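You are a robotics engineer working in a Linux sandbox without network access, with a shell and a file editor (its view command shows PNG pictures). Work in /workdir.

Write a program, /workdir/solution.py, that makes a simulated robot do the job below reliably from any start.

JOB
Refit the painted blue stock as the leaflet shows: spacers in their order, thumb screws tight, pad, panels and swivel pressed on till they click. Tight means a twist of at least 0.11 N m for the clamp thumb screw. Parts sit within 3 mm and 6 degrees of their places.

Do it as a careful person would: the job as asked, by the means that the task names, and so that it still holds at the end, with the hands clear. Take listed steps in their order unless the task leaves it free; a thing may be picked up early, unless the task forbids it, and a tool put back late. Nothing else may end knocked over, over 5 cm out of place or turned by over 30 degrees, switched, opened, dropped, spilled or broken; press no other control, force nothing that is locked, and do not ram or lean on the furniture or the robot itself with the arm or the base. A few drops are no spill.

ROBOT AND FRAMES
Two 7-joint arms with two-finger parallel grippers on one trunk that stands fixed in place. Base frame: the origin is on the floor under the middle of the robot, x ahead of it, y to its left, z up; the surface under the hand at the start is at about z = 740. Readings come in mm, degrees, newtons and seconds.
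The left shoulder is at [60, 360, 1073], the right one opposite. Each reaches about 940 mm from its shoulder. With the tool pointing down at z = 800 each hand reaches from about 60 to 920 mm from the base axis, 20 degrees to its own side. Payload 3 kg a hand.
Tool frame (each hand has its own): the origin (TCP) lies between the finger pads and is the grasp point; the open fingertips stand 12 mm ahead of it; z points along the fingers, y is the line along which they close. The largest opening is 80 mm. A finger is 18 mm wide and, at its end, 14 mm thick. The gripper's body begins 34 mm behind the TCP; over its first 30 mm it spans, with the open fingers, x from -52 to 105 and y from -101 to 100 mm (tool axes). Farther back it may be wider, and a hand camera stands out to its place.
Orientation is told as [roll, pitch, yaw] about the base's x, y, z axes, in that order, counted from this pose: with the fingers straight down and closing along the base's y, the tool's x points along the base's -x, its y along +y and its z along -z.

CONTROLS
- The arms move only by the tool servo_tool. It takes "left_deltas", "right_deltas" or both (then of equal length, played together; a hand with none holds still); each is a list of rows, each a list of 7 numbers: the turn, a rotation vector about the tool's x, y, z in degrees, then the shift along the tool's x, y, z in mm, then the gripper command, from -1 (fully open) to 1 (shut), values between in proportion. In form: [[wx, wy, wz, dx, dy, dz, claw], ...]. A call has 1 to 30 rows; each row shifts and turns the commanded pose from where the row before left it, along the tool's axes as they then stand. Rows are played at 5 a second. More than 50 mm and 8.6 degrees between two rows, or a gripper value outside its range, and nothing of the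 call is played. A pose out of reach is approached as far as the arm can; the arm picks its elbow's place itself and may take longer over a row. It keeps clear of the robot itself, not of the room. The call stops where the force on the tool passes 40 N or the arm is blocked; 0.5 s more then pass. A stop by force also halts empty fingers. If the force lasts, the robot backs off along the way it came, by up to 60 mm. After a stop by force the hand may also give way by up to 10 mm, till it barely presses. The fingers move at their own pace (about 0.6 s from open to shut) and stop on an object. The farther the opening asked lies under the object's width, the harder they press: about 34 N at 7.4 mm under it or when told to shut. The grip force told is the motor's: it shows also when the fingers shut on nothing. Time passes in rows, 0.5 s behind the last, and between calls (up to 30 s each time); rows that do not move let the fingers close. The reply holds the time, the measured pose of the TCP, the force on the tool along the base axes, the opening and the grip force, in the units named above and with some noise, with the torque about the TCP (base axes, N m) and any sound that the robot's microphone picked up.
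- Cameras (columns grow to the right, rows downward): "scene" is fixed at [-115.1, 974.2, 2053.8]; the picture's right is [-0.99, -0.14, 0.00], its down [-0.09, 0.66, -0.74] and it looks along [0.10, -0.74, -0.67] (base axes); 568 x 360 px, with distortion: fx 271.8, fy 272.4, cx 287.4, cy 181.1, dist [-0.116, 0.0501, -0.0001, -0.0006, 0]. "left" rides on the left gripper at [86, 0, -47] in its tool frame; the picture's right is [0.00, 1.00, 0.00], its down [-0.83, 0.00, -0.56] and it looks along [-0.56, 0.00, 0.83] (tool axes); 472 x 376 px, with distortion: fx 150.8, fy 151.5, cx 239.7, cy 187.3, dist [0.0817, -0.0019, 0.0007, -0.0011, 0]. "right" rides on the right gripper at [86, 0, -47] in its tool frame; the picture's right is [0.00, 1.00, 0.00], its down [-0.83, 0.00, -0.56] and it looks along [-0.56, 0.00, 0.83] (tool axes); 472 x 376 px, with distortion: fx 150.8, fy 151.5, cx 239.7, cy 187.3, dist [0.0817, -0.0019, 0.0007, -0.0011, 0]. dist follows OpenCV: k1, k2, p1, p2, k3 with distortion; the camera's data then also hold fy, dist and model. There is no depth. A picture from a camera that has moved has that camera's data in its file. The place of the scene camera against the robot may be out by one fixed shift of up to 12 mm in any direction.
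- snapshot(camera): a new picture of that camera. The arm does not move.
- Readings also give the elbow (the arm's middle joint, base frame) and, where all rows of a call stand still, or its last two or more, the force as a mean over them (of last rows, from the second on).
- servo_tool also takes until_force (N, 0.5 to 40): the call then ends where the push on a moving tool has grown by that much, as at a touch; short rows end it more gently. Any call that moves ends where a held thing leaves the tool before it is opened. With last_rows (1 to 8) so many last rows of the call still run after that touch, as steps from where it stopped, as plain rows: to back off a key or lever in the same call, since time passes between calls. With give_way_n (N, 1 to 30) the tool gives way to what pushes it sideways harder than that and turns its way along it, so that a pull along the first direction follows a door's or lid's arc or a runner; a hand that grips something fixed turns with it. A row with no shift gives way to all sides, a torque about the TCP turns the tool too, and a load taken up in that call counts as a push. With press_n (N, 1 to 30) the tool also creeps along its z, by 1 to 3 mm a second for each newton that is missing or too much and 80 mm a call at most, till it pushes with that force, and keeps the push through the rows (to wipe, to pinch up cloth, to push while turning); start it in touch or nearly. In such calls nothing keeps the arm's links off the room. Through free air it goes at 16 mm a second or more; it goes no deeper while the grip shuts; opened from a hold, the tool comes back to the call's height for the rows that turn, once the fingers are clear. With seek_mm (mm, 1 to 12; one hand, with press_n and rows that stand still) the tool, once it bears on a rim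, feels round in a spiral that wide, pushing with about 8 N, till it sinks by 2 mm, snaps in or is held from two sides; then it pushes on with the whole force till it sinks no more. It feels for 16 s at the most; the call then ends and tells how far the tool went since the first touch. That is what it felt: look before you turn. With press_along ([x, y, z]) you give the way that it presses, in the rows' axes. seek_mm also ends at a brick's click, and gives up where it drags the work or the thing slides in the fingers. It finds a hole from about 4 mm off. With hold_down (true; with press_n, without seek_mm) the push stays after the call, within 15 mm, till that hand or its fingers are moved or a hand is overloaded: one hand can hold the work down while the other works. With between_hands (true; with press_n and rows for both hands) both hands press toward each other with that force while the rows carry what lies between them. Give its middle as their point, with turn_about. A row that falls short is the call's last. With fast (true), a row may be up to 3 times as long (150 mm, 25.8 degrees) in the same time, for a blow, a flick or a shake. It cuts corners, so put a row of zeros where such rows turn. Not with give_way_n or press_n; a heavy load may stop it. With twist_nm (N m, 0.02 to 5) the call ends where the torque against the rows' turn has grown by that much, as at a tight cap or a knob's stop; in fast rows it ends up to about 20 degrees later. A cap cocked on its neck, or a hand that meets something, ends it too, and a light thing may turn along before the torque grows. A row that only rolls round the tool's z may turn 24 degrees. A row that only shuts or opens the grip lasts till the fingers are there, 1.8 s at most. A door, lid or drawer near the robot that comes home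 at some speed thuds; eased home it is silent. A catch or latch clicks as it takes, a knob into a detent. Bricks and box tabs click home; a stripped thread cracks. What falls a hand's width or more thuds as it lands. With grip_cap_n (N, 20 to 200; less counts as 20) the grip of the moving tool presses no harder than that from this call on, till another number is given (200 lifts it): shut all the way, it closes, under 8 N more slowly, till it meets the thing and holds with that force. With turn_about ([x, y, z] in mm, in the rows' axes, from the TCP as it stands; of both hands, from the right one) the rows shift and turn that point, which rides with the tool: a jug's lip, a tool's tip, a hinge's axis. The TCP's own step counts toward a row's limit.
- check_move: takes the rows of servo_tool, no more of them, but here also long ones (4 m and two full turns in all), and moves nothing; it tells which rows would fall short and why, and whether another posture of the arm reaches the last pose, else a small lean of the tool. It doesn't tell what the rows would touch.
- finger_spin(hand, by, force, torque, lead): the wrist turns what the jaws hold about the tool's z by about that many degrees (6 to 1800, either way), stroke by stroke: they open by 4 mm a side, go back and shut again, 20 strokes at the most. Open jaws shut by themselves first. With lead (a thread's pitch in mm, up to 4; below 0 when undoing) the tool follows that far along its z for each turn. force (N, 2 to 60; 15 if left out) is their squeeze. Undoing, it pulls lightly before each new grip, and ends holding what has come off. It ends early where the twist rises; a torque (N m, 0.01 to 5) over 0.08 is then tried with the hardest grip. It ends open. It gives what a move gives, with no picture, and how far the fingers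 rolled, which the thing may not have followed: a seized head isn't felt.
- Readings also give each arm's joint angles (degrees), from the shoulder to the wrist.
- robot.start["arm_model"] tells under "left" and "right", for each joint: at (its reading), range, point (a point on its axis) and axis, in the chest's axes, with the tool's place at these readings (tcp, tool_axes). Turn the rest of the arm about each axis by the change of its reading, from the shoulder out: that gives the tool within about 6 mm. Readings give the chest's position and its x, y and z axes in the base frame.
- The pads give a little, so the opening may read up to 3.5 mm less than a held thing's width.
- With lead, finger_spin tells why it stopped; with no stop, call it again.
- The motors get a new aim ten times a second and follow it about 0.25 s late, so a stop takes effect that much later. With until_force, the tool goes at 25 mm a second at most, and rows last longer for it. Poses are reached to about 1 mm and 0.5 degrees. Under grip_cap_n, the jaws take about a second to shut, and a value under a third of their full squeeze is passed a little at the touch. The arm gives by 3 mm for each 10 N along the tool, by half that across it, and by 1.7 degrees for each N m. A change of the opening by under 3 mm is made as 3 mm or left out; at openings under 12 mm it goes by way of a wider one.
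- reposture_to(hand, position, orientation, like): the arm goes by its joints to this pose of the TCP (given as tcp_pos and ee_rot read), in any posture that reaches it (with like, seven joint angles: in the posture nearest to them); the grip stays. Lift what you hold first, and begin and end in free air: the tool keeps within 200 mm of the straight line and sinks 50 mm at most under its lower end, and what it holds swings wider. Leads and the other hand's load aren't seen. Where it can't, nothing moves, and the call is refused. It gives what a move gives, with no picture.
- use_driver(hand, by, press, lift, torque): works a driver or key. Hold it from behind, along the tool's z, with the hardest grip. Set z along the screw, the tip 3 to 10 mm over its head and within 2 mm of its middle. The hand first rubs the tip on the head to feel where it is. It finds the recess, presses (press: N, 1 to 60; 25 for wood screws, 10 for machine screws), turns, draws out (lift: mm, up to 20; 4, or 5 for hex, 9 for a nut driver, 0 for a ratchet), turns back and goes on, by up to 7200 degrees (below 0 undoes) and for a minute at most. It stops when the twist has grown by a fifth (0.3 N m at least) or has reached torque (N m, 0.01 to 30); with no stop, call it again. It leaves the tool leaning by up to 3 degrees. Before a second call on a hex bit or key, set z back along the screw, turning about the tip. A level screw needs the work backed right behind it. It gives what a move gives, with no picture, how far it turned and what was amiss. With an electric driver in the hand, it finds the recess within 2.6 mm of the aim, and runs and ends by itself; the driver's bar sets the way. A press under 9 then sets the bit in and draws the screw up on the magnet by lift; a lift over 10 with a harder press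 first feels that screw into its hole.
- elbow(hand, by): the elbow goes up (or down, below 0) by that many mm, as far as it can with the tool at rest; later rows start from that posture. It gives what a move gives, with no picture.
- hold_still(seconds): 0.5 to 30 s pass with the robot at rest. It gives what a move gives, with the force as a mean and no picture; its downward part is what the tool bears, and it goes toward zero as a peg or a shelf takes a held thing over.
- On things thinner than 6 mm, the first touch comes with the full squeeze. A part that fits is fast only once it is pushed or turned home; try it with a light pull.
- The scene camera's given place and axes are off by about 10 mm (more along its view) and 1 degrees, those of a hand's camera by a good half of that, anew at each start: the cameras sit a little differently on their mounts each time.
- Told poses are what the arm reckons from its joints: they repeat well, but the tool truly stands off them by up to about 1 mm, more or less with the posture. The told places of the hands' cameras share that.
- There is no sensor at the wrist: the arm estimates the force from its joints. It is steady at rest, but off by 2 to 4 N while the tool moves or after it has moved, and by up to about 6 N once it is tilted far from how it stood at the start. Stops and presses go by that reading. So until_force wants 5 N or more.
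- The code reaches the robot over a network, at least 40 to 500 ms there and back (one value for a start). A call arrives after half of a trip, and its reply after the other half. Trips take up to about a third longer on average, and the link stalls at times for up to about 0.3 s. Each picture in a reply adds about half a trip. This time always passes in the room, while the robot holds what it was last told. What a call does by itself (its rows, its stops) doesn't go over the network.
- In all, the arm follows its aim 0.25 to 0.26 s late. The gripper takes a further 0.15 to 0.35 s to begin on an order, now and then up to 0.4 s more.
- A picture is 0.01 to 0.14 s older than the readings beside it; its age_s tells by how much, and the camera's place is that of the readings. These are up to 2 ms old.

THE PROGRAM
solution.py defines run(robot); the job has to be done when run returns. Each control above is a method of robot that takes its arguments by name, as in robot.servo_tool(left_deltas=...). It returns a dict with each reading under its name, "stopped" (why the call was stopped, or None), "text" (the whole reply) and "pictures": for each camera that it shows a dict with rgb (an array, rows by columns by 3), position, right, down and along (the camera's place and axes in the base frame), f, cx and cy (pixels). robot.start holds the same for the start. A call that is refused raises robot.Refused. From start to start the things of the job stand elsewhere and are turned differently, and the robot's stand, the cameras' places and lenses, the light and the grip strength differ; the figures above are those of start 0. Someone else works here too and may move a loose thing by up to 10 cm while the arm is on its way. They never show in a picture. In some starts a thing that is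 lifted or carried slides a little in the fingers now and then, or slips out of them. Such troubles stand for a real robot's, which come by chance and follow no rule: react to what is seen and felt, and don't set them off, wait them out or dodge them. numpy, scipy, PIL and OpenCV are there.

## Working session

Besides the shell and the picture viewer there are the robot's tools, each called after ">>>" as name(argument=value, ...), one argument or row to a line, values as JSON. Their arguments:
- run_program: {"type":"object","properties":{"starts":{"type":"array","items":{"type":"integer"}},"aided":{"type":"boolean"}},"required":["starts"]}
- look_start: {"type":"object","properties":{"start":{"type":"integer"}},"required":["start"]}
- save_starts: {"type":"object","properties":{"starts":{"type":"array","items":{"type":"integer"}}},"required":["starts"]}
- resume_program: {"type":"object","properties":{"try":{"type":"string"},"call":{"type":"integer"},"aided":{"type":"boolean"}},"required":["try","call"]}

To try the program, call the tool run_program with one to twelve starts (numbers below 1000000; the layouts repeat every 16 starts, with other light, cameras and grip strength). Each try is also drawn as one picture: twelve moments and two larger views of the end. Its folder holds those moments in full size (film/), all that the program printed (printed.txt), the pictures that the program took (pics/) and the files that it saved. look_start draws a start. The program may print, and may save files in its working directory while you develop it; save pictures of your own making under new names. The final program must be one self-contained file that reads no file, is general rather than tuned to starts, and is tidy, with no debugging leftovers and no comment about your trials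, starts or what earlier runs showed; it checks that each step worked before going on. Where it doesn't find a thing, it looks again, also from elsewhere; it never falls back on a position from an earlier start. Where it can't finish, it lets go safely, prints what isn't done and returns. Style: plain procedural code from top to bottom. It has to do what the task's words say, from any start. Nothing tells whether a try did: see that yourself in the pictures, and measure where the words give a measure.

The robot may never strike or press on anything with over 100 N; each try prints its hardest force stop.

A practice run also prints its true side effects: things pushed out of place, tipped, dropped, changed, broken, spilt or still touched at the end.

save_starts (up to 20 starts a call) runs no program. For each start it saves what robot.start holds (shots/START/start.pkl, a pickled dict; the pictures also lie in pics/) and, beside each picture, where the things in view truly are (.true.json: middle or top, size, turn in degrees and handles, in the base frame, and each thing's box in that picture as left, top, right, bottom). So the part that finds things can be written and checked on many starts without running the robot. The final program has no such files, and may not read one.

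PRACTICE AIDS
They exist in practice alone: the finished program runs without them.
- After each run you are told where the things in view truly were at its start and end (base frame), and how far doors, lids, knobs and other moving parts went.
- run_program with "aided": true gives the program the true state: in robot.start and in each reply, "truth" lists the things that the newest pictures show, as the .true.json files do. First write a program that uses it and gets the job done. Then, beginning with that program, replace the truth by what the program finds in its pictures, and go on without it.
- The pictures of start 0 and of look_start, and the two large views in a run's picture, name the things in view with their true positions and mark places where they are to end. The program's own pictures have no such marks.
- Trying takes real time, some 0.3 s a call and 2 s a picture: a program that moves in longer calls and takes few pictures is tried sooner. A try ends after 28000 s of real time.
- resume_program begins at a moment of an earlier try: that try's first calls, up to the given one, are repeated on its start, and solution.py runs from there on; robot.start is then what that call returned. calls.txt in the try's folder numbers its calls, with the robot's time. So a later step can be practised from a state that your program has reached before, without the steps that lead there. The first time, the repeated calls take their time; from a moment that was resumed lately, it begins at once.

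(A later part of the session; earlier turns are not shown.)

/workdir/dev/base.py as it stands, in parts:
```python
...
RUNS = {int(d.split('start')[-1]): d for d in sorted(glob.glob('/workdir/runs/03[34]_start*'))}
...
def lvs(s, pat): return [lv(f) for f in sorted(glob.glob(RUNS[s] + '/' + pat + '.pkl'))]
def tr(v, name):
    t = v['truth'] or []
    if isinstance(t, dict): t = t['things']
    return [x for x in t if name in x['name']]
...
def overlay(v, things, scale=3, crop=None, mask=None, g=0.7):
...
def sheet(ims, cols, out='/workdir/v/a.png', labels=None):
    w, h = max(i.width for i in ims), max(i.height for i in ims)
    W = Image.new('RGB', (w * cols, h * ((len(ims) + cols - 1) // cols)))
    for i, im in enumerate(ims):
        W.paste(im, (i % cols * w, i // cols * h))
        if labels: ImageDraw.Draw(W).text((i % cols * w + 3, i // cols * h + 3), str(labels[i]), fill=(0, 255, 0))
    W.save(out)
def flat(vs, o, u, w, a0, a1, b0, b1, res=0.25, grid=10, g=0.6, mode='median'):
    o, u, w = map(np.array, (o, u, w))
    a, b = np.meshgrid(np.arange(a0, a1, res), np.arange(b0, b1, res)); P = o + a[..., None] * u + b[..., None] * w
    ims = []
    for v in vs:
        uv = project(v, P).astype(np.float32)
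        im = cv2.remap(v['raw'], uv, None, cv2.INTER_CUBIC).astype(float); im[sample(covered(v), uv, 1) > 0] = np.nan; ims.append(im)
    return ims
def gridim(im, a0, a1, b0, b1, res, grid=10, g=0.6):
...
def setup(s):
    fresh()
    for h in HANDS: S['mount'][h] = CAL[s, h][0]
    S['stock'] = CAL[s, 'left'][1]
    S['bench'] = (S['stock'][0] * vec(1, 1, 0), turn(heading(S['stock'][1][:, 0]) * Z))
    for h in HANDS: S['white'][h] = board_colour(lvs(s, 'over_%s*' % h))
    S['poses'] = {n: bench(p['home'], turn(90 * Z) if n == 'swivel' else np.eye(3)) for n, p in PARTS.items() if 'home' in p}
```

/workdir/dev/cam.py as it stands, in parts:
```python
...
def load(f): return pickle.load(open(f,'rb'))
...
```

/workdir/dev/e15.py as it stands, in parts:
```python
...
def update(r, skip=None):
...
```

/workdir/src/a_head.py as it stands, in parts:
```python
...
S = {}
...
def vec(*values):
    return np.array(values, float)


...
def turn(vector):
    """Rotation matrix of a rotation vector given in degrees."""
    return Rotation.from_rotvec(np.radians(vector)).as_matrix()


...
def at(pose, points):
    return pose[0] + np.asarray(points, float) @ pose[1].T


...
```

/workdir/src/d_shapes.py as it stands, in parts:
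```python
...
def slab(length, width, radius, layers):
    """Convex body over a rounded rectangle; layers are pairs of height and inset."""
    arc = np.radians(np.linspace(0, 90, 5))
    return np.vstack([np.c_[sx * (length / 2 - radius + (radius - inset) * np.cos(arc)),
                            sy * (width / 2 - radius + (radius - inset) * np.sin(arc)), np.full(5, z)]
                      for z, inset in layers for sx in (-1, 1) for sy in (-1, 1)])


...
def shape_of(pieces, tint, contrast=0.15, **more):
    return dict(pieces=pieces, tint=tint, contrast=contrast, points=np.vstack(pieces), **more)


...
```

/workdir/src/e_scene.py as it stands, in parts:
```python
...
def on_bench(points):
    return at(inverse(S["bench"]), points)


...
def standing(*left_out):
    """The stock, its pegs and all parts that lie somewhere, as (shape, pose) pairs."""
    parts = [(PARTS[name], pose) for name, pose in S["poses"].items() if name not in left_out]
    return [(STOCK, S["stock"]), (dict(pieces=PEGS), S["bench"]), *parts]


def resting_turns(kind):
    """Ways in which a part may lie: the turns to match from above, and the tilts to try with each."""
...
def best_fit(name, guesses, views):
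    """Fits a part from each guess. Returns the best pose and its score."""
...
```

```bash
cd /workdir; cat > dev/t10.py <<'E'
exec(open('/workdir/dev/base.py').read())
ims=[];labs=[]
for s in sorted(RUNS):
    setup(s); S['leaflet']=np.full(CELLS[0],np.inf); out=[]
    for n,key in (('carbon panel','carbon'),('rubber panel','rubber')):
        vs=lvs(s,key+'_*')
        if not vs: continue
        t=[t for v in vs for t in tr(v,key)][-1]
        c=np.array(t['centre'],float); yaw=t['yaw']+(90 if key=='carbon' else 0)
        g=[(c+4*Z,turn(yaw*Z+ k*Z)@tl) for k in (0,90) for tl in resting_turns(key)[1]]
        pose,sc=best_fit(n,g,vs)
        up=pose[1][:,2]
        out.append('%s sc %.2f d(local) %s tilt %.1f/%d'%(key,sc,pose[1].T@(pose[0]-c),np.degrees(np.arccos(up[2])),t['tilt']))
        if s in (2,3,7,11): 
            for v in vs: ims.append(overlay(v,[(PARTS[n],pose)],3,(330,260)))
    print(s,' | '.join(out), 'stock', S['stock'][0][2].round(1))
sheet(ims,6)
E
python3 dev/t10.py
```

```text
1 carbon sc 0.59 d(local) [-0.73  0.92  7.48] tilt 0.7/0 | rubber sc 0.56 d(local) [-0.93 -0.97  6.48] tilt 0.5/0 stock 784.9
2 carbon sc 0.59 d(local) [0.36 0.69 7.07] tilt 0.3/0 | rubber sc 0.64 d(local) [-0.4   0.51  7.33] tilt 24.8/25 stock 785.6
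3 carbon sc 0.45 d(local) [ 0.42  0.73 -4.17] tilt 25.5/29 | rubber sc 0.59 d(local) [-0.64  1.29  6.29] tilt 1.4/0 stock 785.1
4 carbon sc 0.63 d(local) [-0.67 -0.16  5.52] tilt 19.6/23 | rubber sc 0.65 d(local) [-0.85  0.06  6.06] tilt 29.1/28 stock 785.0
6 carbon sc 0.67 d(local) [0.27 0.29 4.88] tilt 19.3/23 | rubber sc 0.74 d(local) [ 0.17 -0.79  7.03] tilt 24.3/25 stock 785.1
7 carbon sc 0.60 d(local) [-0.22 -1.46  5.9 ] tilt 12.4/15 | rubber sc 0.58 d(local) [-1.15 -0.16  7.19] tilt 0.4/0 stock 785.5
8 carbon sc 0.49 d(local) [0.18 0.28 8.76] tilt 1.2/0 | rubber sc 0.77 d(local) [-1.06 -1.02  6.37] tilt 22.8/23 stock 785.6
9 carbon sc 0.58 d(local) [-1.06 -1.51  6.13] tilt 16.1/15 | rubber sc 0.70 d(local) [ 0.58 -1.64  4.84] tilt 20.9/20 stock 784.3
10 carbon sc 0.69 d(local) [-1.2  -1.27  7.3 ] tilt 10.5/11 | rubber sc 0.64 d(local) [1.11 0.78 7.41] tilt 0.9/0 stock 785.2
11 carbon sc 0.42 d(local) [ 1.13 -0.56  7.97] tilt 0.9/0 | rubber sc 0.60 d(local) [0.28 0.51 7.44] tilt 24.0/25 stock 786.3
12 carbon sc 0.64 d(local) [-1.65  0.25  5.84] tilt 19.4/23 | rubber sc 0.46 d(local) [-0.91 -0.42  6.94] tilt 0.3/0 stock 785.0
13 carbon sc 0.65 d(local) [0.84 0.21 7.8 ] tilt 12.6/12 | rubber sc 0.65 d(local) [0.26 0.83 6.89] tilt 0.6/0 stock 785.1
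14 carbon sc 0.55 d(local) [-0.19  1.25  7.31] tilt 0.5/0 | rubber sc 0.59 d(local) [ 0.3  -1.23  7.12] tilt 0.4/0 stock 785.1
15 carbon sc 0.63 d(local) [-1.36 -1.05  6.44] tilt 19.8/23 | rubber sc 0.64 d(local) [-0.09  1.16  6.9 ] tilt 0.1/0 stock 785.1
```

View /workdir/v/a.png

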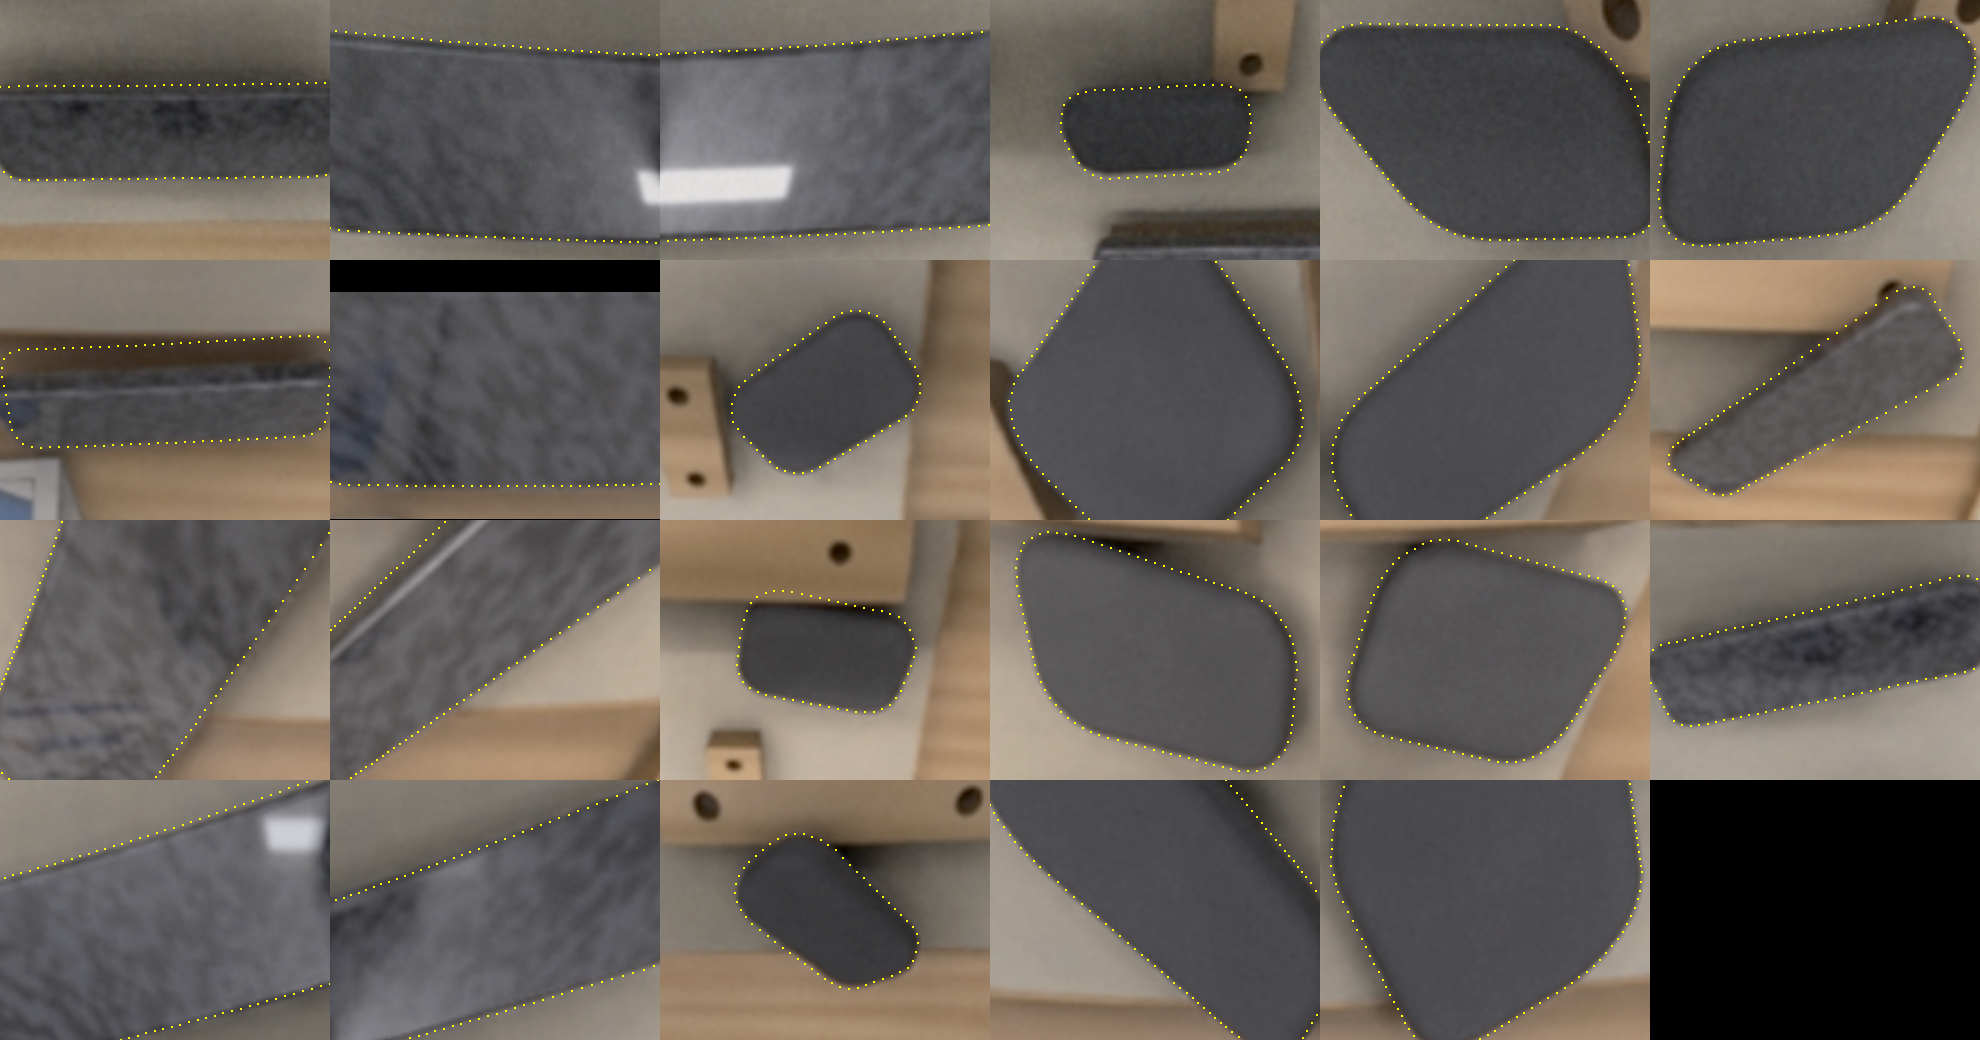

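```bash
cd /workdir; python3 - <<'E'
import json
for s in (2,11,3,5):
    seen=set()
    for c in ('left','right','scene'):
        d=json.load(open(f'shots/{s}/pics/000_{c}.true.json'))
        for t in d['things']:
            if any(k in t['name'] for k in ('carbon','rubber','screw','swivel','cheek')) and (t['name'],tuple(t['centre'])) not in seen:
                seen.add((t['name'],tuple(t['centre']))); print(s,{k:v for k,v in t.items() if k!='box'})
E
ls runs; ls runs/030_start5 runs/029_start5 | head -60
```

```text
2 {'name': 'blue cheek rest', 'centre': [466.0, -235.0, 771.0], 'size': [120.0, 79.0, 38.0], 'yaw': 93.0, 'tilt': 0, 'foot_top_z': [752.0, 790.0]}
2 {'name': 'clamp thumb screw', 'centre': [739.0, 278.0, 765.0], 'size': [27.0, 27.0, 37.0], 'yaw': -77.0, 'tilt': 90, 'foot_top_z': [752.0, 779.0]}
2 {'name': 'clamp thumb screw', 'centre': [459.0, 192.0, 765.0], 'size': [27.0, 27.0, 37.0], 'yaw': -54.0, 'tilt': 90, 'foot_top_z': [752.0, 779.0]}
2 {'name': 'carbon side panel', 'centre': [680.0, 420.0, 764.0], 'size': [110.0, 32.0, 17.0], 'yaw': -90.0, 'tilt': 0, 'foot_top_z': [756.0, 773.0]}
2 {'name': 'rubber grip panel', 'centre': [617.0, 392.0, 762.0], 'size': [38.0, 58.0, 20.0], 'yaw': -178.0, 'tilt': 25, 'foot_top_z': [745.0, 779.0]}
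2 {'name': 'push button swivel', 'centre': [469.0, 345.0, 784.0], 'size': [38.0, 14.0, 41.0], 'yaw': 0.0, 'tilt': 0, 'foot_top_z': [764.0, 805.0]}
11 {'name': 'blue cheek rest', 'centre': [432.0, -436.0, 771.0], 'size': [120.0, 79.0, 38.0], 'yaw': 103.0, 'tilt': 0, 'foot_top_z': [752.0, 790.0]}
11 {'name': 'clamp thumb screw', 'centre': [526.0, 247.0, 765.0], 'size': [27.0, 27.0, 37.0], 'yaw': 147.0, 'tilt': 90, 'foot_top_z': [752.0, 779.0]}
11 {'name': 'clamp thumb screw', 'centre': [481.0, 343.0, 761.0], 'size': [27.0, 27.0, 37.0], 'yaw': 156.0, 'tilt': 67, 'foot_top_z': [739.0, 784.0]}
11 {'name': 'carbon side panel', 'centre': [415.0, 144.0, 760.0], 'size': [110.0, 32.0, 17.0], 'yaw': -77.0, 'tilt': 0, 'foot_top_z': [752.0, 769.0]}
11 {'name': 'rubber grip panel', 'centre': [662.0, 319.0, 763.0], 'size': [38.0, 58.0, 20.0], 'yaw': -47.0, 'tilt': 25, 'foot_top_z': [744.0, 782.0]}
11 {'name': 'push button swivel', 'centre': [419.0, 245.0, 784.0], 'size': [38.0, 14.0, 41.0], 'yaw': 0.0, 'tilt': 0, 'foot_top_z': [764.0, 805.0]}
3 {'name': 'blue cheek rest', 'centre': [458.0, -405.0, 771.0], 'size': [120.0, 79.0, 38.0], 'yaw': -170.0, 'tilt': 0, 'foot_top_z': [752.0, 790.0]}
3 {'name': 'clamp thumb screw', 'centre': [766.0, 186.0, 749.0], 'size': [27.0, 27.0, 37.0], 'yaw': -37.0, 'tilt': 67, 'foot_top_z': [727.0, 772.0]}
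3 {'name': 'clamp thumb screw', 'centre': [477.0, 54.0, 766.0], 'size': [27.0, 27.0, 37.0], 'yaw': 89.0, 'tilt': 90, 'foot_top_z': [748.0, 784.0]}
3 {'name': 'carbon side panel', 'centre': [755.0, 100.0, 748.0], 'size': [110.0, 32.0, 17.0], 'yaw': -87.0, 'tilt': 29, 'foot_top_z': [733.0, 764.0]}
3 {'name': 'rubber grip panel', 'centre': [563.0, 367.0, 762.0], 'size': [38.0, 58.0, 20.0], 'yaw': -144.0, 'tilt': 0, 'foot_top_z': [752.0, 772.0]}
3 {'name': 'push button swivel', 'centre': [469.0, 245.0, 784.0], 'size': [38.0, 14.0, 41.0], 'yaw': 0.0, 'tilt': 0, 'foot_top_z': [764.0, 805.0]}
5 {'name': 'blue cheek rest', 'centre': [523.0, -3.0, 771.0], 'size': [120.0, 79.0, 38.0], 'yaw': 88.0, 'tilt': 0, 'foot_top_z': [752.0, 790.0]}
5 {'name': 'clamp thumb screw', 'centre': [492.0, 499.0, 766.0], 'size': [27.0, 27.0, 37.0], 'yaw': -131.0, 'tilt': 90, 'foot_top_z': [751.0, 780.0]}
5 {'name': 'clamp thumb screw', 'centre': [573.0, 384.0, 762.0], 'size': [27.0, 27.0, 37.0], 'yaw': -104.0, 'tilt': 66, 'foot_top_z': [739.0, 785.0]}
5 {'name': 'carbon side panel', 'centre': [697.0, 355.0, 760.0], 'size': [110.0, 32.0, 17.0], 'yaw': 167.0, 'tilt': 0, 'foot_top_z': [752.0, 769.0]}
5 {'name': 'rubber grip panel', 'centre': [795.0, 322.0, 750.0], 'size': [38.0, 58.0, 20.0], 'yaw': -1.0, 'tilt': 25, 'foot_top_z': [733.0, 767.0]}
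5 {'name': 'push button swivel', 'centre': [519.0, 345.0, 784.0], 'size': [38.0, 14.0, 41.0], 'yaw': 0.0, 'tilt': 0, 'foot_top_z': [764.0, 805.0]}
002_start1
003_start5
004_start5
005_start5
006_start5
007_start5
008_start5
009_start5
010_start5
011_start5
012_start5
013_start5
014_start5
015_start5
016_start5
017_start5
018_start5
019_start5
020_start5
021_start5
022_start5
023_start5
024_start5
025_start5
026_start5
027_start5
028_start5
029_start5
030_start5
031_start0
031_start1
031_start2
031_start3
031_start4
031_start6
032_start0
032_start3
033_start1
033_start2
033_start4
033_start6
033_start7
033_start8
034_start10
034_start11
034_start12
034_start13
034_start14
034_start15
034_start3
034_start9
runs/029_start5:
calls.txt
film
film.png
pics
printed.txt
s10.pkl
s11.pkl
s6.pkl
s7.pkl
s8.pkl
s9.pkl
solution.py

runs/030_start5:
calls.txt
film
film.png
p0.pkl
p1.pkl
p10.pkl
p11.pkl
p12.pkl
p2.pkl
p3.pkl
p4.pkl
p5.pkl
p6.pkl
p7.pkl
p8.pkl
p9.pkl
pics
printed.txt
solution.py
```

```bash
cd /workdir; cat > dev/t11.py <<'E'
exec(open('/workdir/dev/base.py').read())
ims=[]
for f in ('p0','p1','p2','p3','p5','p9','p10','p12'):
    p=pickle.load(open('runs/030_start5/%s.pkl'%f,'rb'))
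    if f=='p0': print(p.keys())
    im=Image.fromarray((255*(p['rgb']/255.)**0.6).astype(np.uint8)).crop((116,110,366,310)).resize((750,600),Image.BICUBIC); ims.append(im)
sheet(ims[1:3]+ims[3:5]+ims[5:7],3)
E
python3 dev/t11.py
```

```text
dict_keys(['position', 'right', 'down', 'along', 'f', 'cx', 'cy', 'fy', 'dist', 'model', 'age_s', 'rgb', 'truth', 'tcp', 'rot', 'w'])
```

View /workdir/v/a.png

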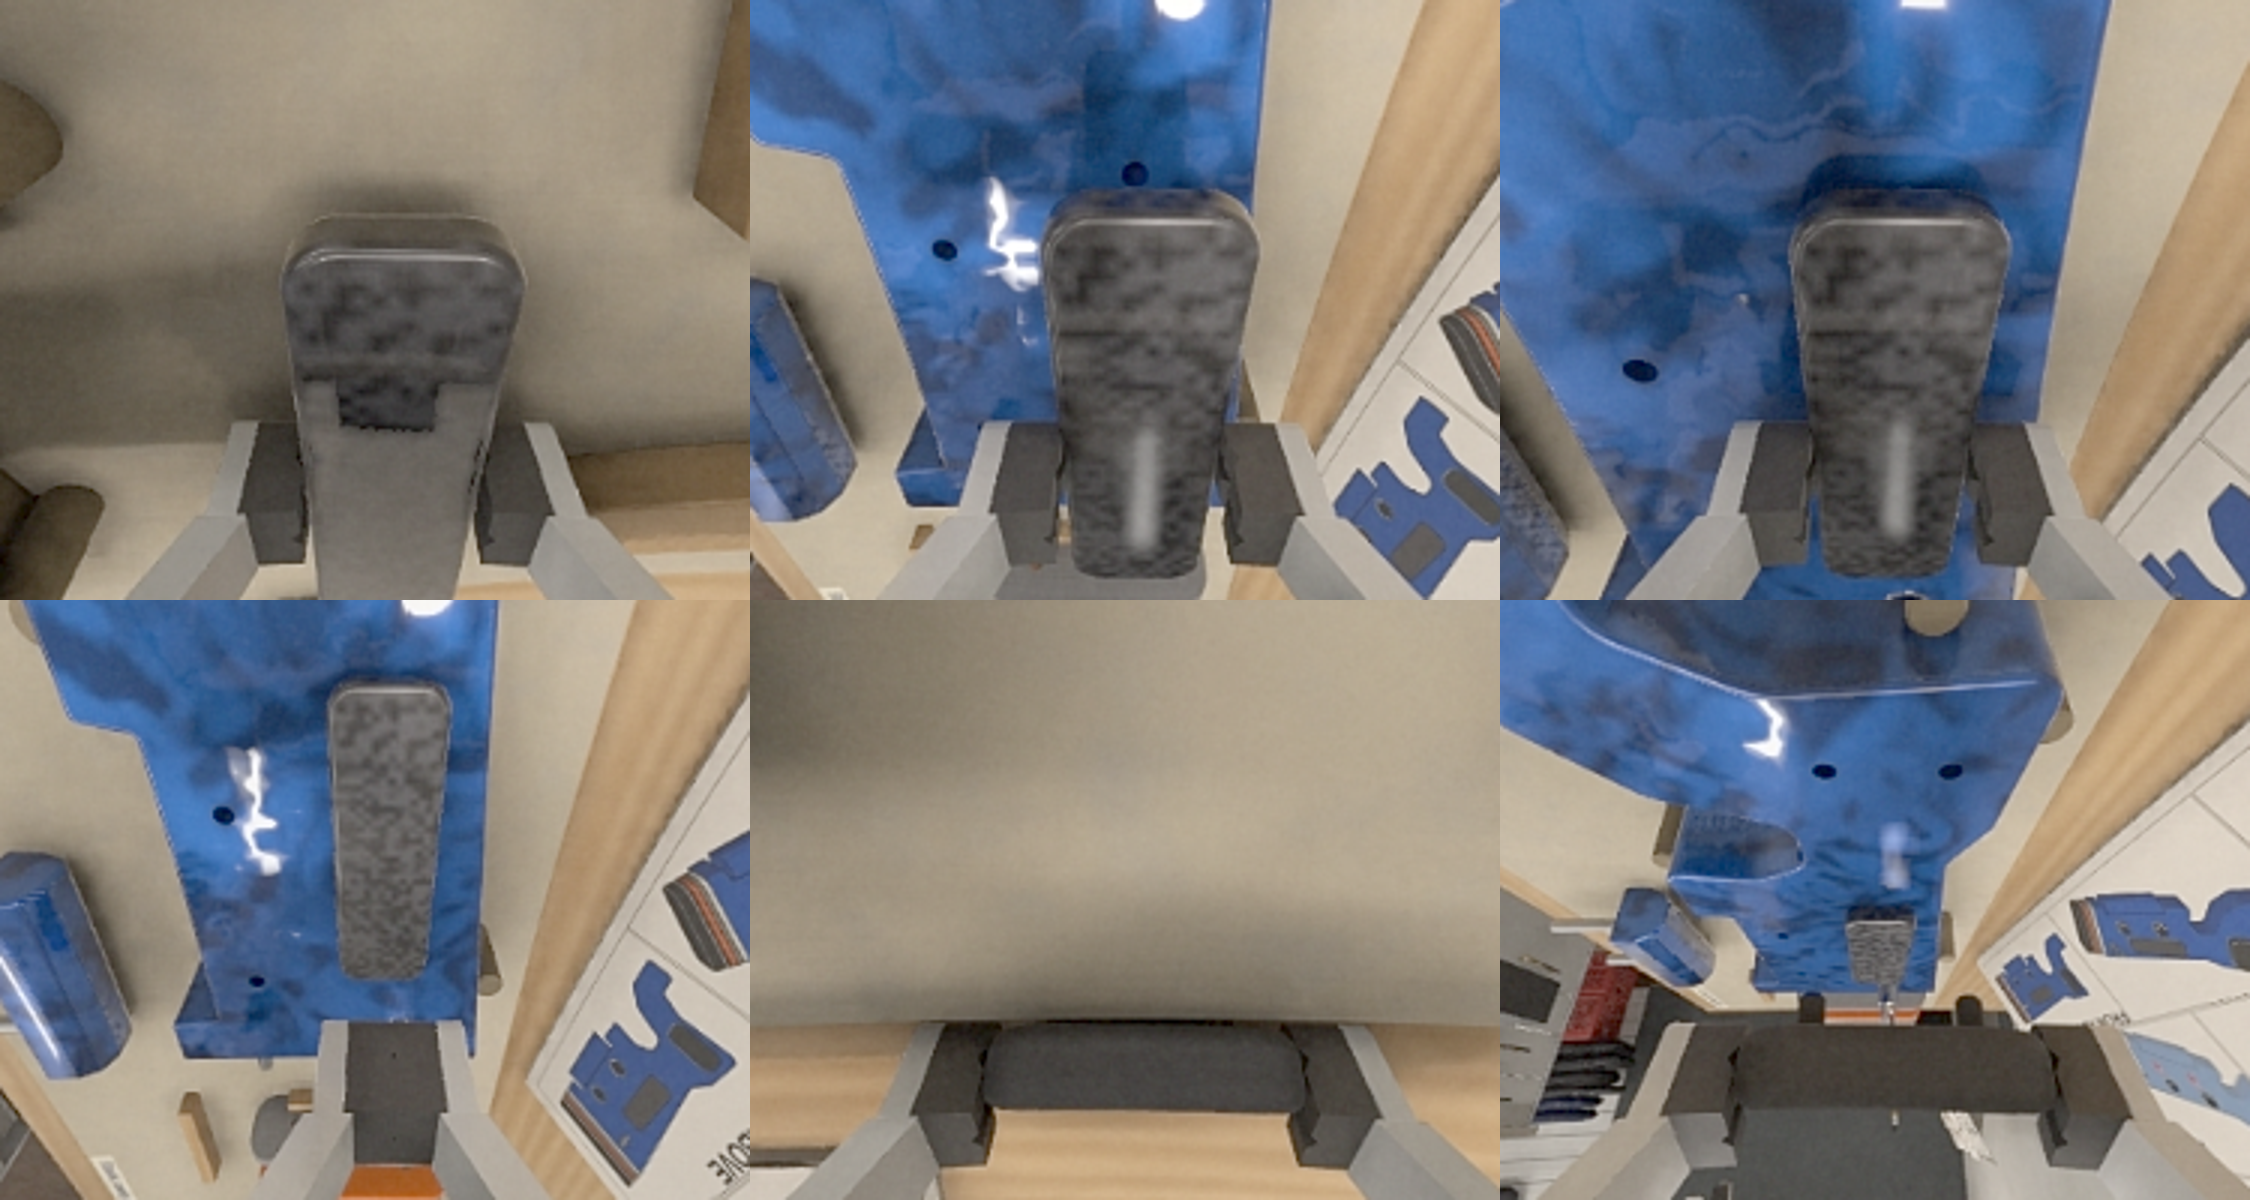

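```bash
cd /workdir; cat > dev/t12.py <<'E'
exec(open('/workdir/dev/base.py').read())
D={}
for s in sorted(RUNS):
    setup(s); S['leaflet']=np.full(CELLS[0],np.inf)
    for n,key in (('carbon panel','carbon'),('rubber panel','rubber')):
        vs=lvs(s,key+'_*')
        t=[t for v in vs for t in tr(v,key)][-1]
        c=np.array(t['centre'],float); yaw=t['yaw']+90
        g=[(c+6*Z,turn(yaw*Z)@tl) for tl in resting_turns(key)[1]]
        PARTS[n]['tint']=COOL
        pose,sc=best_fit(n,g,vs)
        D[s,key]=(vs,t,(c,pose[1]),{k:(dict(v) if isinstance(v,dict) else v) for k,v in S.items()})
def ev(key,pieces,tint,contrast=0.15):
    sh=shape_of(pieces,tint,contrast); E=[]
    for (s,k),(vs,t,pose,st) in D.items():
        if k!=key: continue
        S.update(st)
        p,sup=fit(sh,pose,vs,vec(6,6,5,15,15,15),(5,4,2.5,1.5,1.5,1.5),standing())
        E.append([*(p[1].T@(p[0]-pose[0])),np.degrees(np.arccos(p[1][2,2]))-t['tilt'],sup,t['tilt']])
    E=np.array(E); tl=E[:,5]>5
    return 'z level %.1f±%.1f tilted %.1f±%.1f xy %.1f dtilt lev %.1f tilted %.1f±%.1f sup %.2f'%(E[~tl,2].mean(),E[~tl,2].std(),E[tl,2].mean(),E[tl,2].std(),np.sqrt((E[:,:2]**2).mean()),E[~tl,3].mean(),E[tl,3].mean(),E[tl,3].std(),E[:,4].mean())
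for tn,tint,con in (('DARK',DARK,.15),('MID',(-1.05,0,.65),.12),('COOL',COOL,.1)):
    for lay in (((6,0),(7,0),(8.5,1.5)),((3,0),(7,0),(8.5,1.5)),((-0.5,0),(7,0),(8.5,1.5))):
        print('carbon',tn,lay,ev('carbon',[slab(32,110,7.5,lay)],tint,con))
    for lay in (((-2,0),(7,0),(10,3)),((-2,3),(1,0),(7,0),(10,3)),((-2,0),(9,0),(10,1)),((2,0),(7,0),(10,3))):
        print('rubber',tn,lay,ev('rubber',[slab(58,38,12,lay)],tint,con))
E
python3 dev/t12.py
```

```text
Traceback (most recent call last):
  File "/workdir/dev/t12.py", line 24, in <module>
    print('carbon',tn,lay,ev('carbon',[slab(32,110,7.5,lay)],tint,con))
                          ~~^^^^^^^^^^^^^^^^^^^^^^^^^^^^^^^^^^^^^^^^^^
  File "/workdir/dev/t12.py", line 18, in ev
    p,sup=fit(sh,pose,vs,vec(6,6,5,15,15,15),(5,4,2.5,1.5,1.5,1.5),standing())
          ~~~^^^^^^^^^^^^^^^^^^^^^^^^^^^^^^^^^^^^^^^^^^^^^^^^^^^^^^^^^^^^^^^^^
  File "<string>", line 155, in fit
TypeError: 'tuple' object is not callable
```

```bash
cd /workdir; sed -i 's/for tn,tint,con in/for tn,tw,con in/; s/lay)\],tint,con))/lay)],tw,con))/' dev/t12.py; python3 dev/t12.py
```

```text
carbon DARK ((6, 0), (7, 0), (8.5, 1.5)) z level 1.3±0.4 tilted -0.9±1.2 xy 1.0 dtilt lev 0.6 tilted -4.2±3.5 sup 0.70
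carbon DARK ((3, 0), (7, 0), (8.5, 1.5)) z level 1.5±0.5 tilted -0.1±0.9 xy 1.0 dtilt lev 1.4 tilted -1.7±1.6 sup 0.69
carbon DARK ((-0.5, 0), (7, 0), (8.5, 1.5)) z level 1.6±0.7 tilted 0.8±0.7 xy 0.8 dtilt lev 3.6 tilted 1.0±1.2 sup 0.65
rubber DARK ((-2, 0), (7, 0), (10, 3)) z level 0.8±0.4 tilted 0.8±0.8 xy 0.9 dtilt lev 1.2 tilted 1.6±0.9 sup 0.74
rubber DARK ((-2, 3), (1, 0), (7, 0), (10, 3)) z level 0.4±0.3 tilted 0.2±0.9 xy 0.8 dtilt lev 0.6 tilted -0.6±1.7 sup 0.78
rubber DARK ((-2, 0), (9, 0), (10, 1)) z level -1.0±0.6 tilted -1.2±0.6 xy 0.9 dtilt lev 3.0 tilted 1.0±3.1 sup 0.68
rubber DARK ((2, 0), (7, 0), (10, 3)) z level 0.3±0.4 tilted -0.1±0.9 xy 0.8 dtilt lev 0.6 tilted -1.4±1.6 sup 0.77
carbon MID ((6, 0), (7, 0), (8.5, 1.5)) z level 1.3±0.4 tilted -0.8±1.0 xy 1.0 dtilt lev 0.6 tilted -4.8±3.3 sup 0.73
carbon MID ((3, 0), (7, 0), (8.5, 1.5)) z level 1.5±0.5 tilted 0.2±0.9 xy 0.9 dtilt lev 1.5 tilted -2.0±1.7 sup 0.72
carbon MID ((-0.5, 0), (7, 0), (8.5, 1.5)) z level 1.6±0.7 tilted 0.9±0.7 xy 0.8 dtilt lev 3.8 tilted 0.3±1.0 sup 0.66
rubber MID ((-2, 0), (7, 0), (10, 3)) z level 0.7±0.4 tilted 0.6±0.5 xy 0.9 dtilt lev 1.3 tilted 0.7±2.6 sup 0.71
rubber MID ((-2, 3), (1, 0), (7, 0), (10, 3)) z level 0.4±0.3 tilted 0.2±0.8 xy 0.8 dtilt lev 0.6 tilted -0.7±1.7 sup 0.75
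rubber MID ((-2, 0), (9, 0), (10, 1)) z level -1.1±0.6 tilted -1.2±0.6 xy 0.9 dtilt lev 2.7 tilted 0.9±3.2 sup 0.65
rubber MID ((2, 0), (7, 0), (10, 3)) z level 0.3±0.4 tilted -0.0±0.8 xy 0.8 dtilt lev 0.6 tilted -1.4±1.7 sup 0.75
carbon COOL ((6, 0), (7, 0), (8.5, 1.5)) z level 1.3±0.3 tilted 0.0±0.9 xy 0.9 dtilt lev 1.1 tilted -3.0±3.2 sup 0.71
carbon COOL ((3, 0), (7, 0), (8.5, 1.5)) z level 1.4±0.4 tilted 0.5±0.6 xy 0.9 dtilt lev 3.3 tilted -1.6±1.9 sup 0.66
carbon COOL ((-0.5, 0), (7, 0), (8.5, 1.5)) z level 1.6±0.9 tilted 1.3±0.7 xy 0.8 dtilt lev 4.8 tilted 2.3±4.3 sup 0.62
rubber COOL ((-2, 0), (7, 0), (10, 3)) z level 0.6±0.3 tilted 0.6±0.5 xy 0.8 dtilt lev 1.4 tilted 0.7±2.7 sup 0.59
rubber COOL ((-2, 3), (1, 0), (7, 0), (10, 3)) z level 0.4±0.3 tilted 0.2±0.8 xy 0.8 dtilt lev 0.7 tilted -0.7±1.8 sup 0.63
rubber COOL ((-2, 0), (9, 0), (10, 1)) z level -1.5±0.3 tilted -1.2±0.6 xy 0.9 dtilt lev 2.0 tilted 1.2±3.8 sup 0.55
rubber COOL ((2, 0), (7, 0), (10, 3)) z level 0.4±0.3 tilted -0.0±0.8 xy 0.8 dtilt lev 0.6 tilted -1.3±1.7 sup 0.63
```

```bash
cd /workdir; cat > dev/t13.py <<'E'
exec(open('/workdir/dev/base.py').read())
ims=[];labs=[]
for s in sorted(RUNS):
    setup(s)
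    vs=lvs(s,'leaflet')+lvs(s,'over_left*')
    T=[t for v in vs for t in tr(v,'leaflet')]
    if T: print(s,on_bench(T[0]['centre']).round(),T[0]['size'],T[0]['yaw'],T[0].get('foot_top_z'))
    v=lvs(s,'over_left0')[0]
    im=flat([v],at(S['bench'],(0,0,740)),S['bench'][1][:,1],S['bench'][1][:,0],-350,450,0,350,res=2)[0]
    ims.append(gridim(im,-350,450,0,350,2,50,0.8)); labs.append(s)
sheet(ims,4,labels=labs)
E
python3 dev/t13.py
```

```text
1 [236. -57. 873.] [420.0, 193.0, 265.0] -89.0 [740.0, 1005.0]
2 [302.  48. 873.] [420.0, 193.0, 265.0] -88.0 [740.0, 1005.0]
3 [ 265. -102.  873.] [420.0, 193.0, 265.0] -86.0 [740.0, 1005.0]
4 [268. -85. 873.] [420.0, 193.0, 265.0] -87.0 [740.0, 1005.0]
6 [313. -49. 873.] [420.0, 193.0, 265.0] -104.0 [740.0, 1005.0]
7 [250.   9. 873.] [420.0, 193.0, 265.0] -87.0 [740.0, 1005.0]
8 [278. -14. 873.] [420.0, 193.0, 265.0] -101.0 [740.0, 1005.0]
9 [286. -84. 873.] [420.0, 193.0, 265.0] -95.0 [740.0, 1005.0]
10 [ 258. -146.  873.] [420.0, 193.0, 265.0] -93.0 [740.0, 1005.0]
11 [293. -43. 873.] [420.0, 193.0, 265.0] -108.0 [740.0, 1005.0]
12 [285. -96. 873.] [420.0, 193.0, 265.0] -93.0 [740.0, 1005.0]
13 [ 292. -112.  873.] [420.0, 193.0, 265.0] -88.0 [740.0, 1005.0]
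14 [267. -91. 873.] [420.0, 193.0, 265.0] -89.0 [740.0, 1005.0]
15 [281. -75. 873.] [420.0, 193.0, 265.0] -84.0 [740.0, 1005.0]
```

View /workdir/v/a.png

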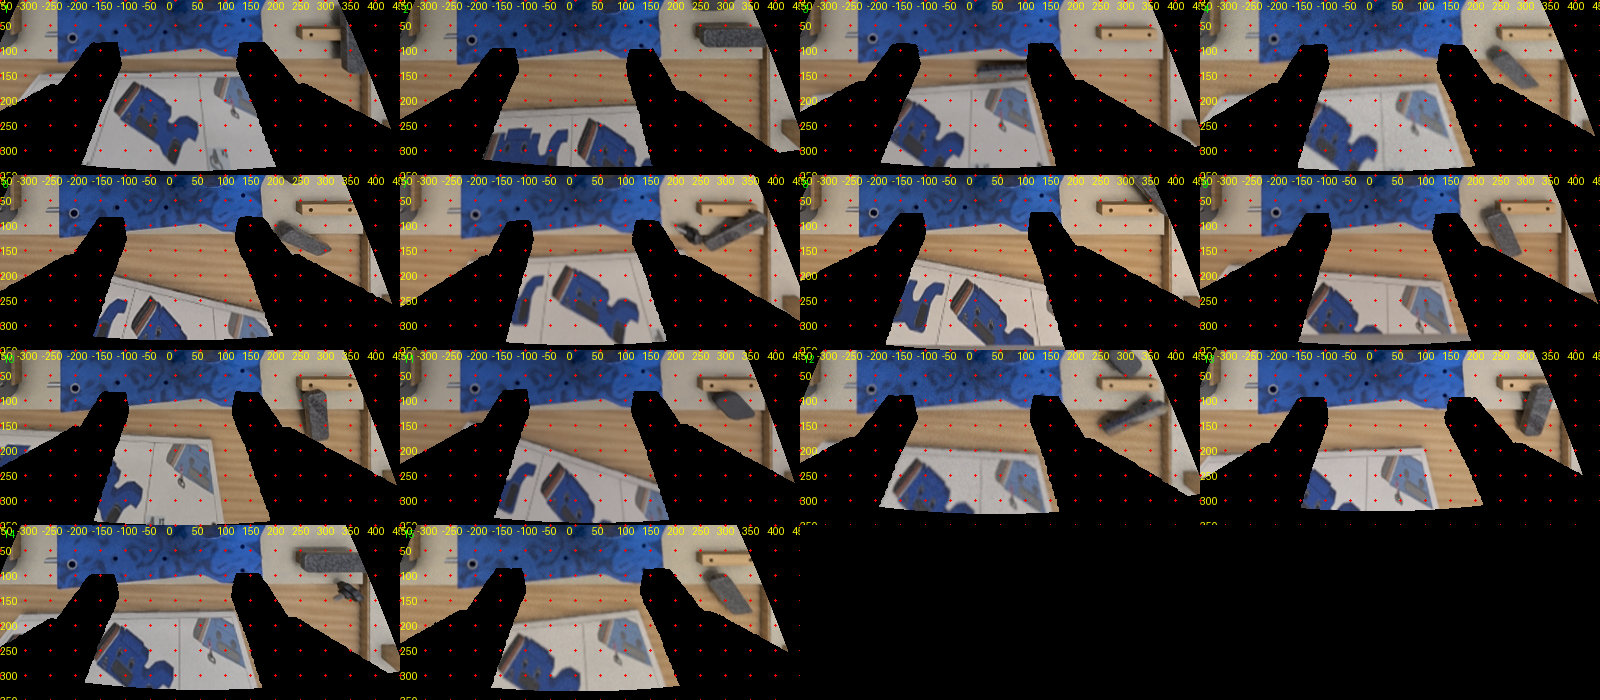

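```bash
cd /workdir; cat dev/lib1q.py dev/lib2.py | cut -c1-200; grep -l spacer dev/e*.py; sed -n 1,60p dev/e5.py | cut -c1-200
```

```text
import math, pickle, time
import numpy as np
import cv2
from scipy.spatial.transform import Rotation as Rot
np.set_printoptions(suppress=True, precision=1, linewidth=200)
DOWN = np.diag([-1.0, 1.0, -1.0])
X, Y, Z = np.eye(3)
S = {}
V = lambda *a: np.array(a, float)
def rot(axis, deg):
    return Rot.from_rotvec(np.asarray(axis, float) / np.linalg.norm(axis) * math.radians(deg)).as_matrix()
def ori(roll=0, pitch=0, yaw=0):
    return Rot.from_euler('xyz', [roll, pitch, yaw], degrees=True).as_matrix() @ DOWN
def rpy(R):
    return Rot.from_matrix(R @ DOWN.T).as_euler('xyz', degrees=True)
def rv(R): return Rot.from_matrix(R).as_rotvec()
def note(r):
    S['last'] = r
    e = extra(r)
    if e: print('      NOTE', e)
    return r
def pose(h):
    r = S['last']
    return np.array(r[h + '_tcp_pos'], float), ori(*r[h + '_ee_rot'])
def force(h): return np.array(S['last'][h + '_ft_force'])
def width(h): return S['last'][h + '_grip_width']
def claw_of(w):
    return float(np.clip(1 - w / 40.0, -1, 1))
def rows_to(p0, R0, p1, R1, claw, step=45, turn=8):
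    r = rv(R0.T @ R1)
    n = max(1, int(math.ceil(max(np.linalg.norm(p1 - p0) / step, np.degrees(np.linalg.norm(r)) / turn))))
    return [[*map(float, np.degrees(r / n)), *map(float, (R0 @ Rot.from_rotvec(r * i / n).as_matrix()).T @ (p1 - p0) / n), float(claw)] for i in range(n)]
def move(h, p, R=None, w=None, step=45, turn=8, tail=0, free=True, **kw):
    p0, R0 = S['cmd'][h]
    p = np.asarray(p, float)
    if R is None: R = S['aim'][h][1]
    S['aim'][h] = (p, R)
    if w is not None: S['claw'][h] = claw_of(w)
    rows = rows_to(p0, R0, p, R, S['claw'][h], step, turn) + [[0, 0, 0, 0, 0, 0, S['claw'][h]]] * tail
    for i in range(0, len(rows), 30):
        r = note(S['robot'].servo_tool(**{h + '_deltas': rows[i:i + 30]}, **kw))
        if r['stopped']: break
    p1, R1 = pose(h)
    if r['stopped']:
        d = p - p0
        q = p0 + d * ((p1 - p0) @ d) / max(d @ d, 1e-9)
        S['cmd'][h] = (q, R) if 'changed by as much' in r['stopped'] and np.linalg.norm(rv(R0.T @ R)) < 0.02 else (p1, R1)
        S['aim'][h] = (S['cmd'][h][0], R)
    elif set(kw) - {'until_force', 'grip_cap_n', 'twist_nm'}:
        S['cmd'][h] = (p1, R1); S['aim'][h] = (p1, R)
    elif free:
        k = 1.0 if np.linalg.norm(p1 - p) > 1.5 else 0.5
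        S['cmd'][h] = (p + k * (p1 - p), R @ Rot.from_rotvec(0.5 * rv(R.T @ R1)).as_matrix())
    else:
        S['cmd'][h] = (p, R)
    if r['stopped'] or np.linalg.norm(p1 - p) > 2.5:
        print('move', h, 'to', p - S['B'], 'at', p1 - S['B'], 'rot', np.degrees(rv(R1 @ R.T)), 'F', r[h + '_ft_force'], 'w', r[h + '_grip_width'], short(r))
    return r
def fine(h, p, R=None, **kw):
    r = move(h, p, R, **kw)
    R = S['aim'][h][1]
    for i in range(4):
        p1, R1 = pose(h)
        if r['stopped'] or (np.abs(p1 - p).max() < 0.45 and np.degrees(np.linalg.norm(rv(R.T @ R1))) < 0.35): break
        r = move(h, p, R)
    return r
def short(r):
    return (r['stopped'] or '').split(';')[0].replace('the force on the tool changed by as much as was asked', 'TOUCH').replace('stopped in ', '')
def step(h, d, size=45, **kw):
    return move(h, S['aim'][h][0] + np.asarray(d, float), step=size, **kw)
def touch(h, d, f=6, size=1.5, **kw):
    return step(h, d, size, until_force=f, free=False, **kw)
def press(h, d, f, seek=None, n=3, **kw):
    R = S['cmd'][h][1]
    if seek: kw['seek_mm'] = seek
    p0 = pose(h)[0]
    r = note(S['robot'].servo_tool(**{h + '_deltas': [[0, 0, 0, 0, 0, 0, S['claw'][h]]] * n}, press_n=f, press_along=[float(x) for x in R.T @ np.asarray(d, float)], **kw))
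    p1, R1 = pose(h)
    S['cmd'][h] = (p1, R); S['aim'][h] = (p1, S['aim'][h][1])
    print('press', h, f, seek, 'at', p1 - S['B'], 'moved', p1 - p0, 'rot', np.degrees(rv(R1 @ R.T)), 'F', r[h + '_ft_force'], 'w', r[h + '_grip_width'], 't', r['time_s'], r['stopped'])
    return r
def grip(h, w, **kw):
    S['claw'][h] = claw_of(w)
    r = note(S['robot'].servo_tool(**{h + '_deltas': [[0, 0, 0, 0, 0, 0, S['claw'][h]]]}, **kw))
    print('grip', h, w, r[h + '_grip_width'], r[h + '_grasp_force'], r[h + '_ft_force'], r['stopped'])
    return r
def snap(h, name=None):
    r = S['robot'].snapshot(camera=h)
    pic = r['pictures'][h]
    if name:
        d = dict(pic); d['truth'] = r.get('truth'); d['tcp'] = S['last'].get(h + '_tcp_pos'); d['rot'] = S['last'].get(h + '_ee_rot'); d['w'] = S['last'].get(h + '_grip_width')
        pickle.dump(d, open(name + '.pkl', 'wb'))
    return r
CAM = np.array([86.0, 0, -47.0])
LOOK = np.array([-0.562, 0, 0.827])
def begin(robot, B=None):
    S['robot'] = robot
    S['last'] = robot.start
    if 'left_tcp_pos' not in robot.start: S['last'] = robot.hold_still(seconds=0.5)
    S['cmd'] = {h: pose(h) for h in ('left', 'right')}
    S['aim'] = dict(S['cmd'])
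    S['claw'] = {h: claw_of(width(h)) if S['last'][h + '_grasp_force'] < 5 else 1.0 for h in ('left', 'right')}
    S['B'] = np.array(B if B is not None else thing('beige work board')[0]['centre'], float) * [1, 1, 0]
    return S['B']
def thing(name, r=None):
    t = (r or S['robot'].start)['truth']
    if isinstance(t, dict): t = t['things']
    return [x for x in t if name in x['name']]
def extra(r):
    return [l for l in r['text'].split('\n') if not l.startswith(('left', 'right', 'chest', 'time', 'stopped in', 'stops so'))]
def tell(cam, *names, save=None):
    r = snap(cam, save)
    print('   TRUTH', save or '', '; '.join('%s %s yaw %s tilt %s' % (n, np.array(t['centre']) - S['B'], t['yaw'], t['tilt']) for n in names for t in thing(n, r)))
    return r
def check(h, *poses):
    p0, R0 = S['cmd'][h]; rows = []
    for p, R in poses:
        rows += rows_to(p0, R0, np.asarray(p, float), R, S['claw'][h], 150, 60); p0, R0 = np.asarray(p, float), R
    t = S['robot'].check_move(**{h + '_deltas': rows})['text']
    return 'ok' if t.startswith('every') else t[t.find('fall short') + 12:][:170]
def both(dl, dr, size=2, tail=0, **kw):
    n = max(1, int(math.ceil(max(np.linalg.norm(dl), np.linalg.norm(dr)) / size)))
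    D = {'left': np.asarray(dl, float), 'right': np.asarray(dr, float)}
    rows = {h + '_deltas': [[0, 0, 0, *map(float, S['cmd'][h][1].T @ d / n), S['claw'][h]]] * n + [[0] * 6 + [S['claw'][h]]] * tail for h, d in D.items()}
    before = {h: pose(h)[0] for h in D}
    r = note(S['robot'].servo_tool(**rows, **kw))
    for h, d in D.items():
        if r['stopped']: d = d * ((pose(h)[0] - before[h]) @ d) / (d @ d)
        S['cmd'][h] = (S['cmd'][h][0] + d, S['cmd'][h][1]); S['aim'][h] = S['cmd'][h]
    print('both', dl, dr, 'L', pose('left')[0] - S['B'], force('left'), 'R', pose('right')[0] - S['B'], force('right'), short(r))
    return r
def resync(h):
    S['cmd'][h] = S['aim'][h] = pose(h)
def near(r, name, p):
    return min(thing(name, r), key=lambda t: np.linalg.norm(np.array(t['centre']) - p))
def stockpt(r, x, y, z):
    t = thing('butt stock', r)[0]
    return np.array(t['centre']) + rot(Z, t['yaw'] + 90) @ V(x - 46, y - 72.5, z - 785)
dev/e5.py
dev/e6.py
def run(robot):
    np.set_printoptions(suppress=True)
    begin(robot); S['quiet'] = True
    B = board()
    h = 'right'
    R = rot([0,0,1], -90) @ ori(0, -15, 0)
    move('left', B + [46, 70, 950], R); move('left', B + [46, 70, 860], R)
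    move(h, B + [46.7, -130, 860], ori(), w=0)
    for z in (790, 790, 796, 802, 806, 810, 812):
        move(h, B + [46.7, -122, 830]); move(h, B + [46.7, -122, z])
        step(h, [0, 20, 0], 1, until_force=6); print('   z', z, 'at', pose(h)[0] - B)
        step(h, [0, -5, 0])
    move(h, B + [46.7, -130, 860])
    for k, y in enumerate((-334.5, -229.5, -282)):
        move(h, B + [55, y, 850], ori(), w=26)
        move(h, B + [55, y, 791.5])
        grip(h, 0)
        move(h, B + [55, y, 805])
        move(h, B + [55, y, 850])
        move(h, B + [46.7, -146, 850])
        move(h, B + [46.7, -146, 805])
        if k == 0:
            for dx, dz in ((0, 0), (1, 0), (-1, 0), (0, 1), (0, -1), (2, 0), (-2, 0), (0, 2), (0, -2), (3, 0), (-3, 0), (0, 3), (0, -3)):
                move(h, B + [46.7 + dx, -143, 805 + dz], ori())
                print('OFFSET', dx, dz)
                step(h, [0, 16, 0], 2, until_force=7, tail=2)
                print('   at', pose(h)[0] - B)
                move(h, [*(cmd(h)[0] * [1, 0, 1] + [0, B[1] - 143, 0])])
        move(h, B + [46.7, -143, 805], ori())
        step(h, [0, 34, 0], 2, until_force=7); print('   at', pose(h)[0] - B)
        step(h, [0, -1.5, 0], w=12, tail=3)
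        step(h, [0, 0, 30], 5)
        snap('left', f'sp{k}b')
        tell('white butt spacer', 'grey butt spacer', 'orange butt spacer', 'blue butt stock', r=robot.snapshot(camera='right'))
        move(h, B + [46.7, -165, 835], w=0)
        move(h, B + [46.7, -165, 792])
        step(h, [0, 58, 0], 3, until_force=8); print('   at', pose(h)[0] - B)
        step(h, [0, -10, 0]); step(h, [0, 0, 50])
        tell('white butt spacer', 'grey butt spacer', 'orange butt spacer', 'blue butt stock', r=robot.snapshot(camera='right'))
```

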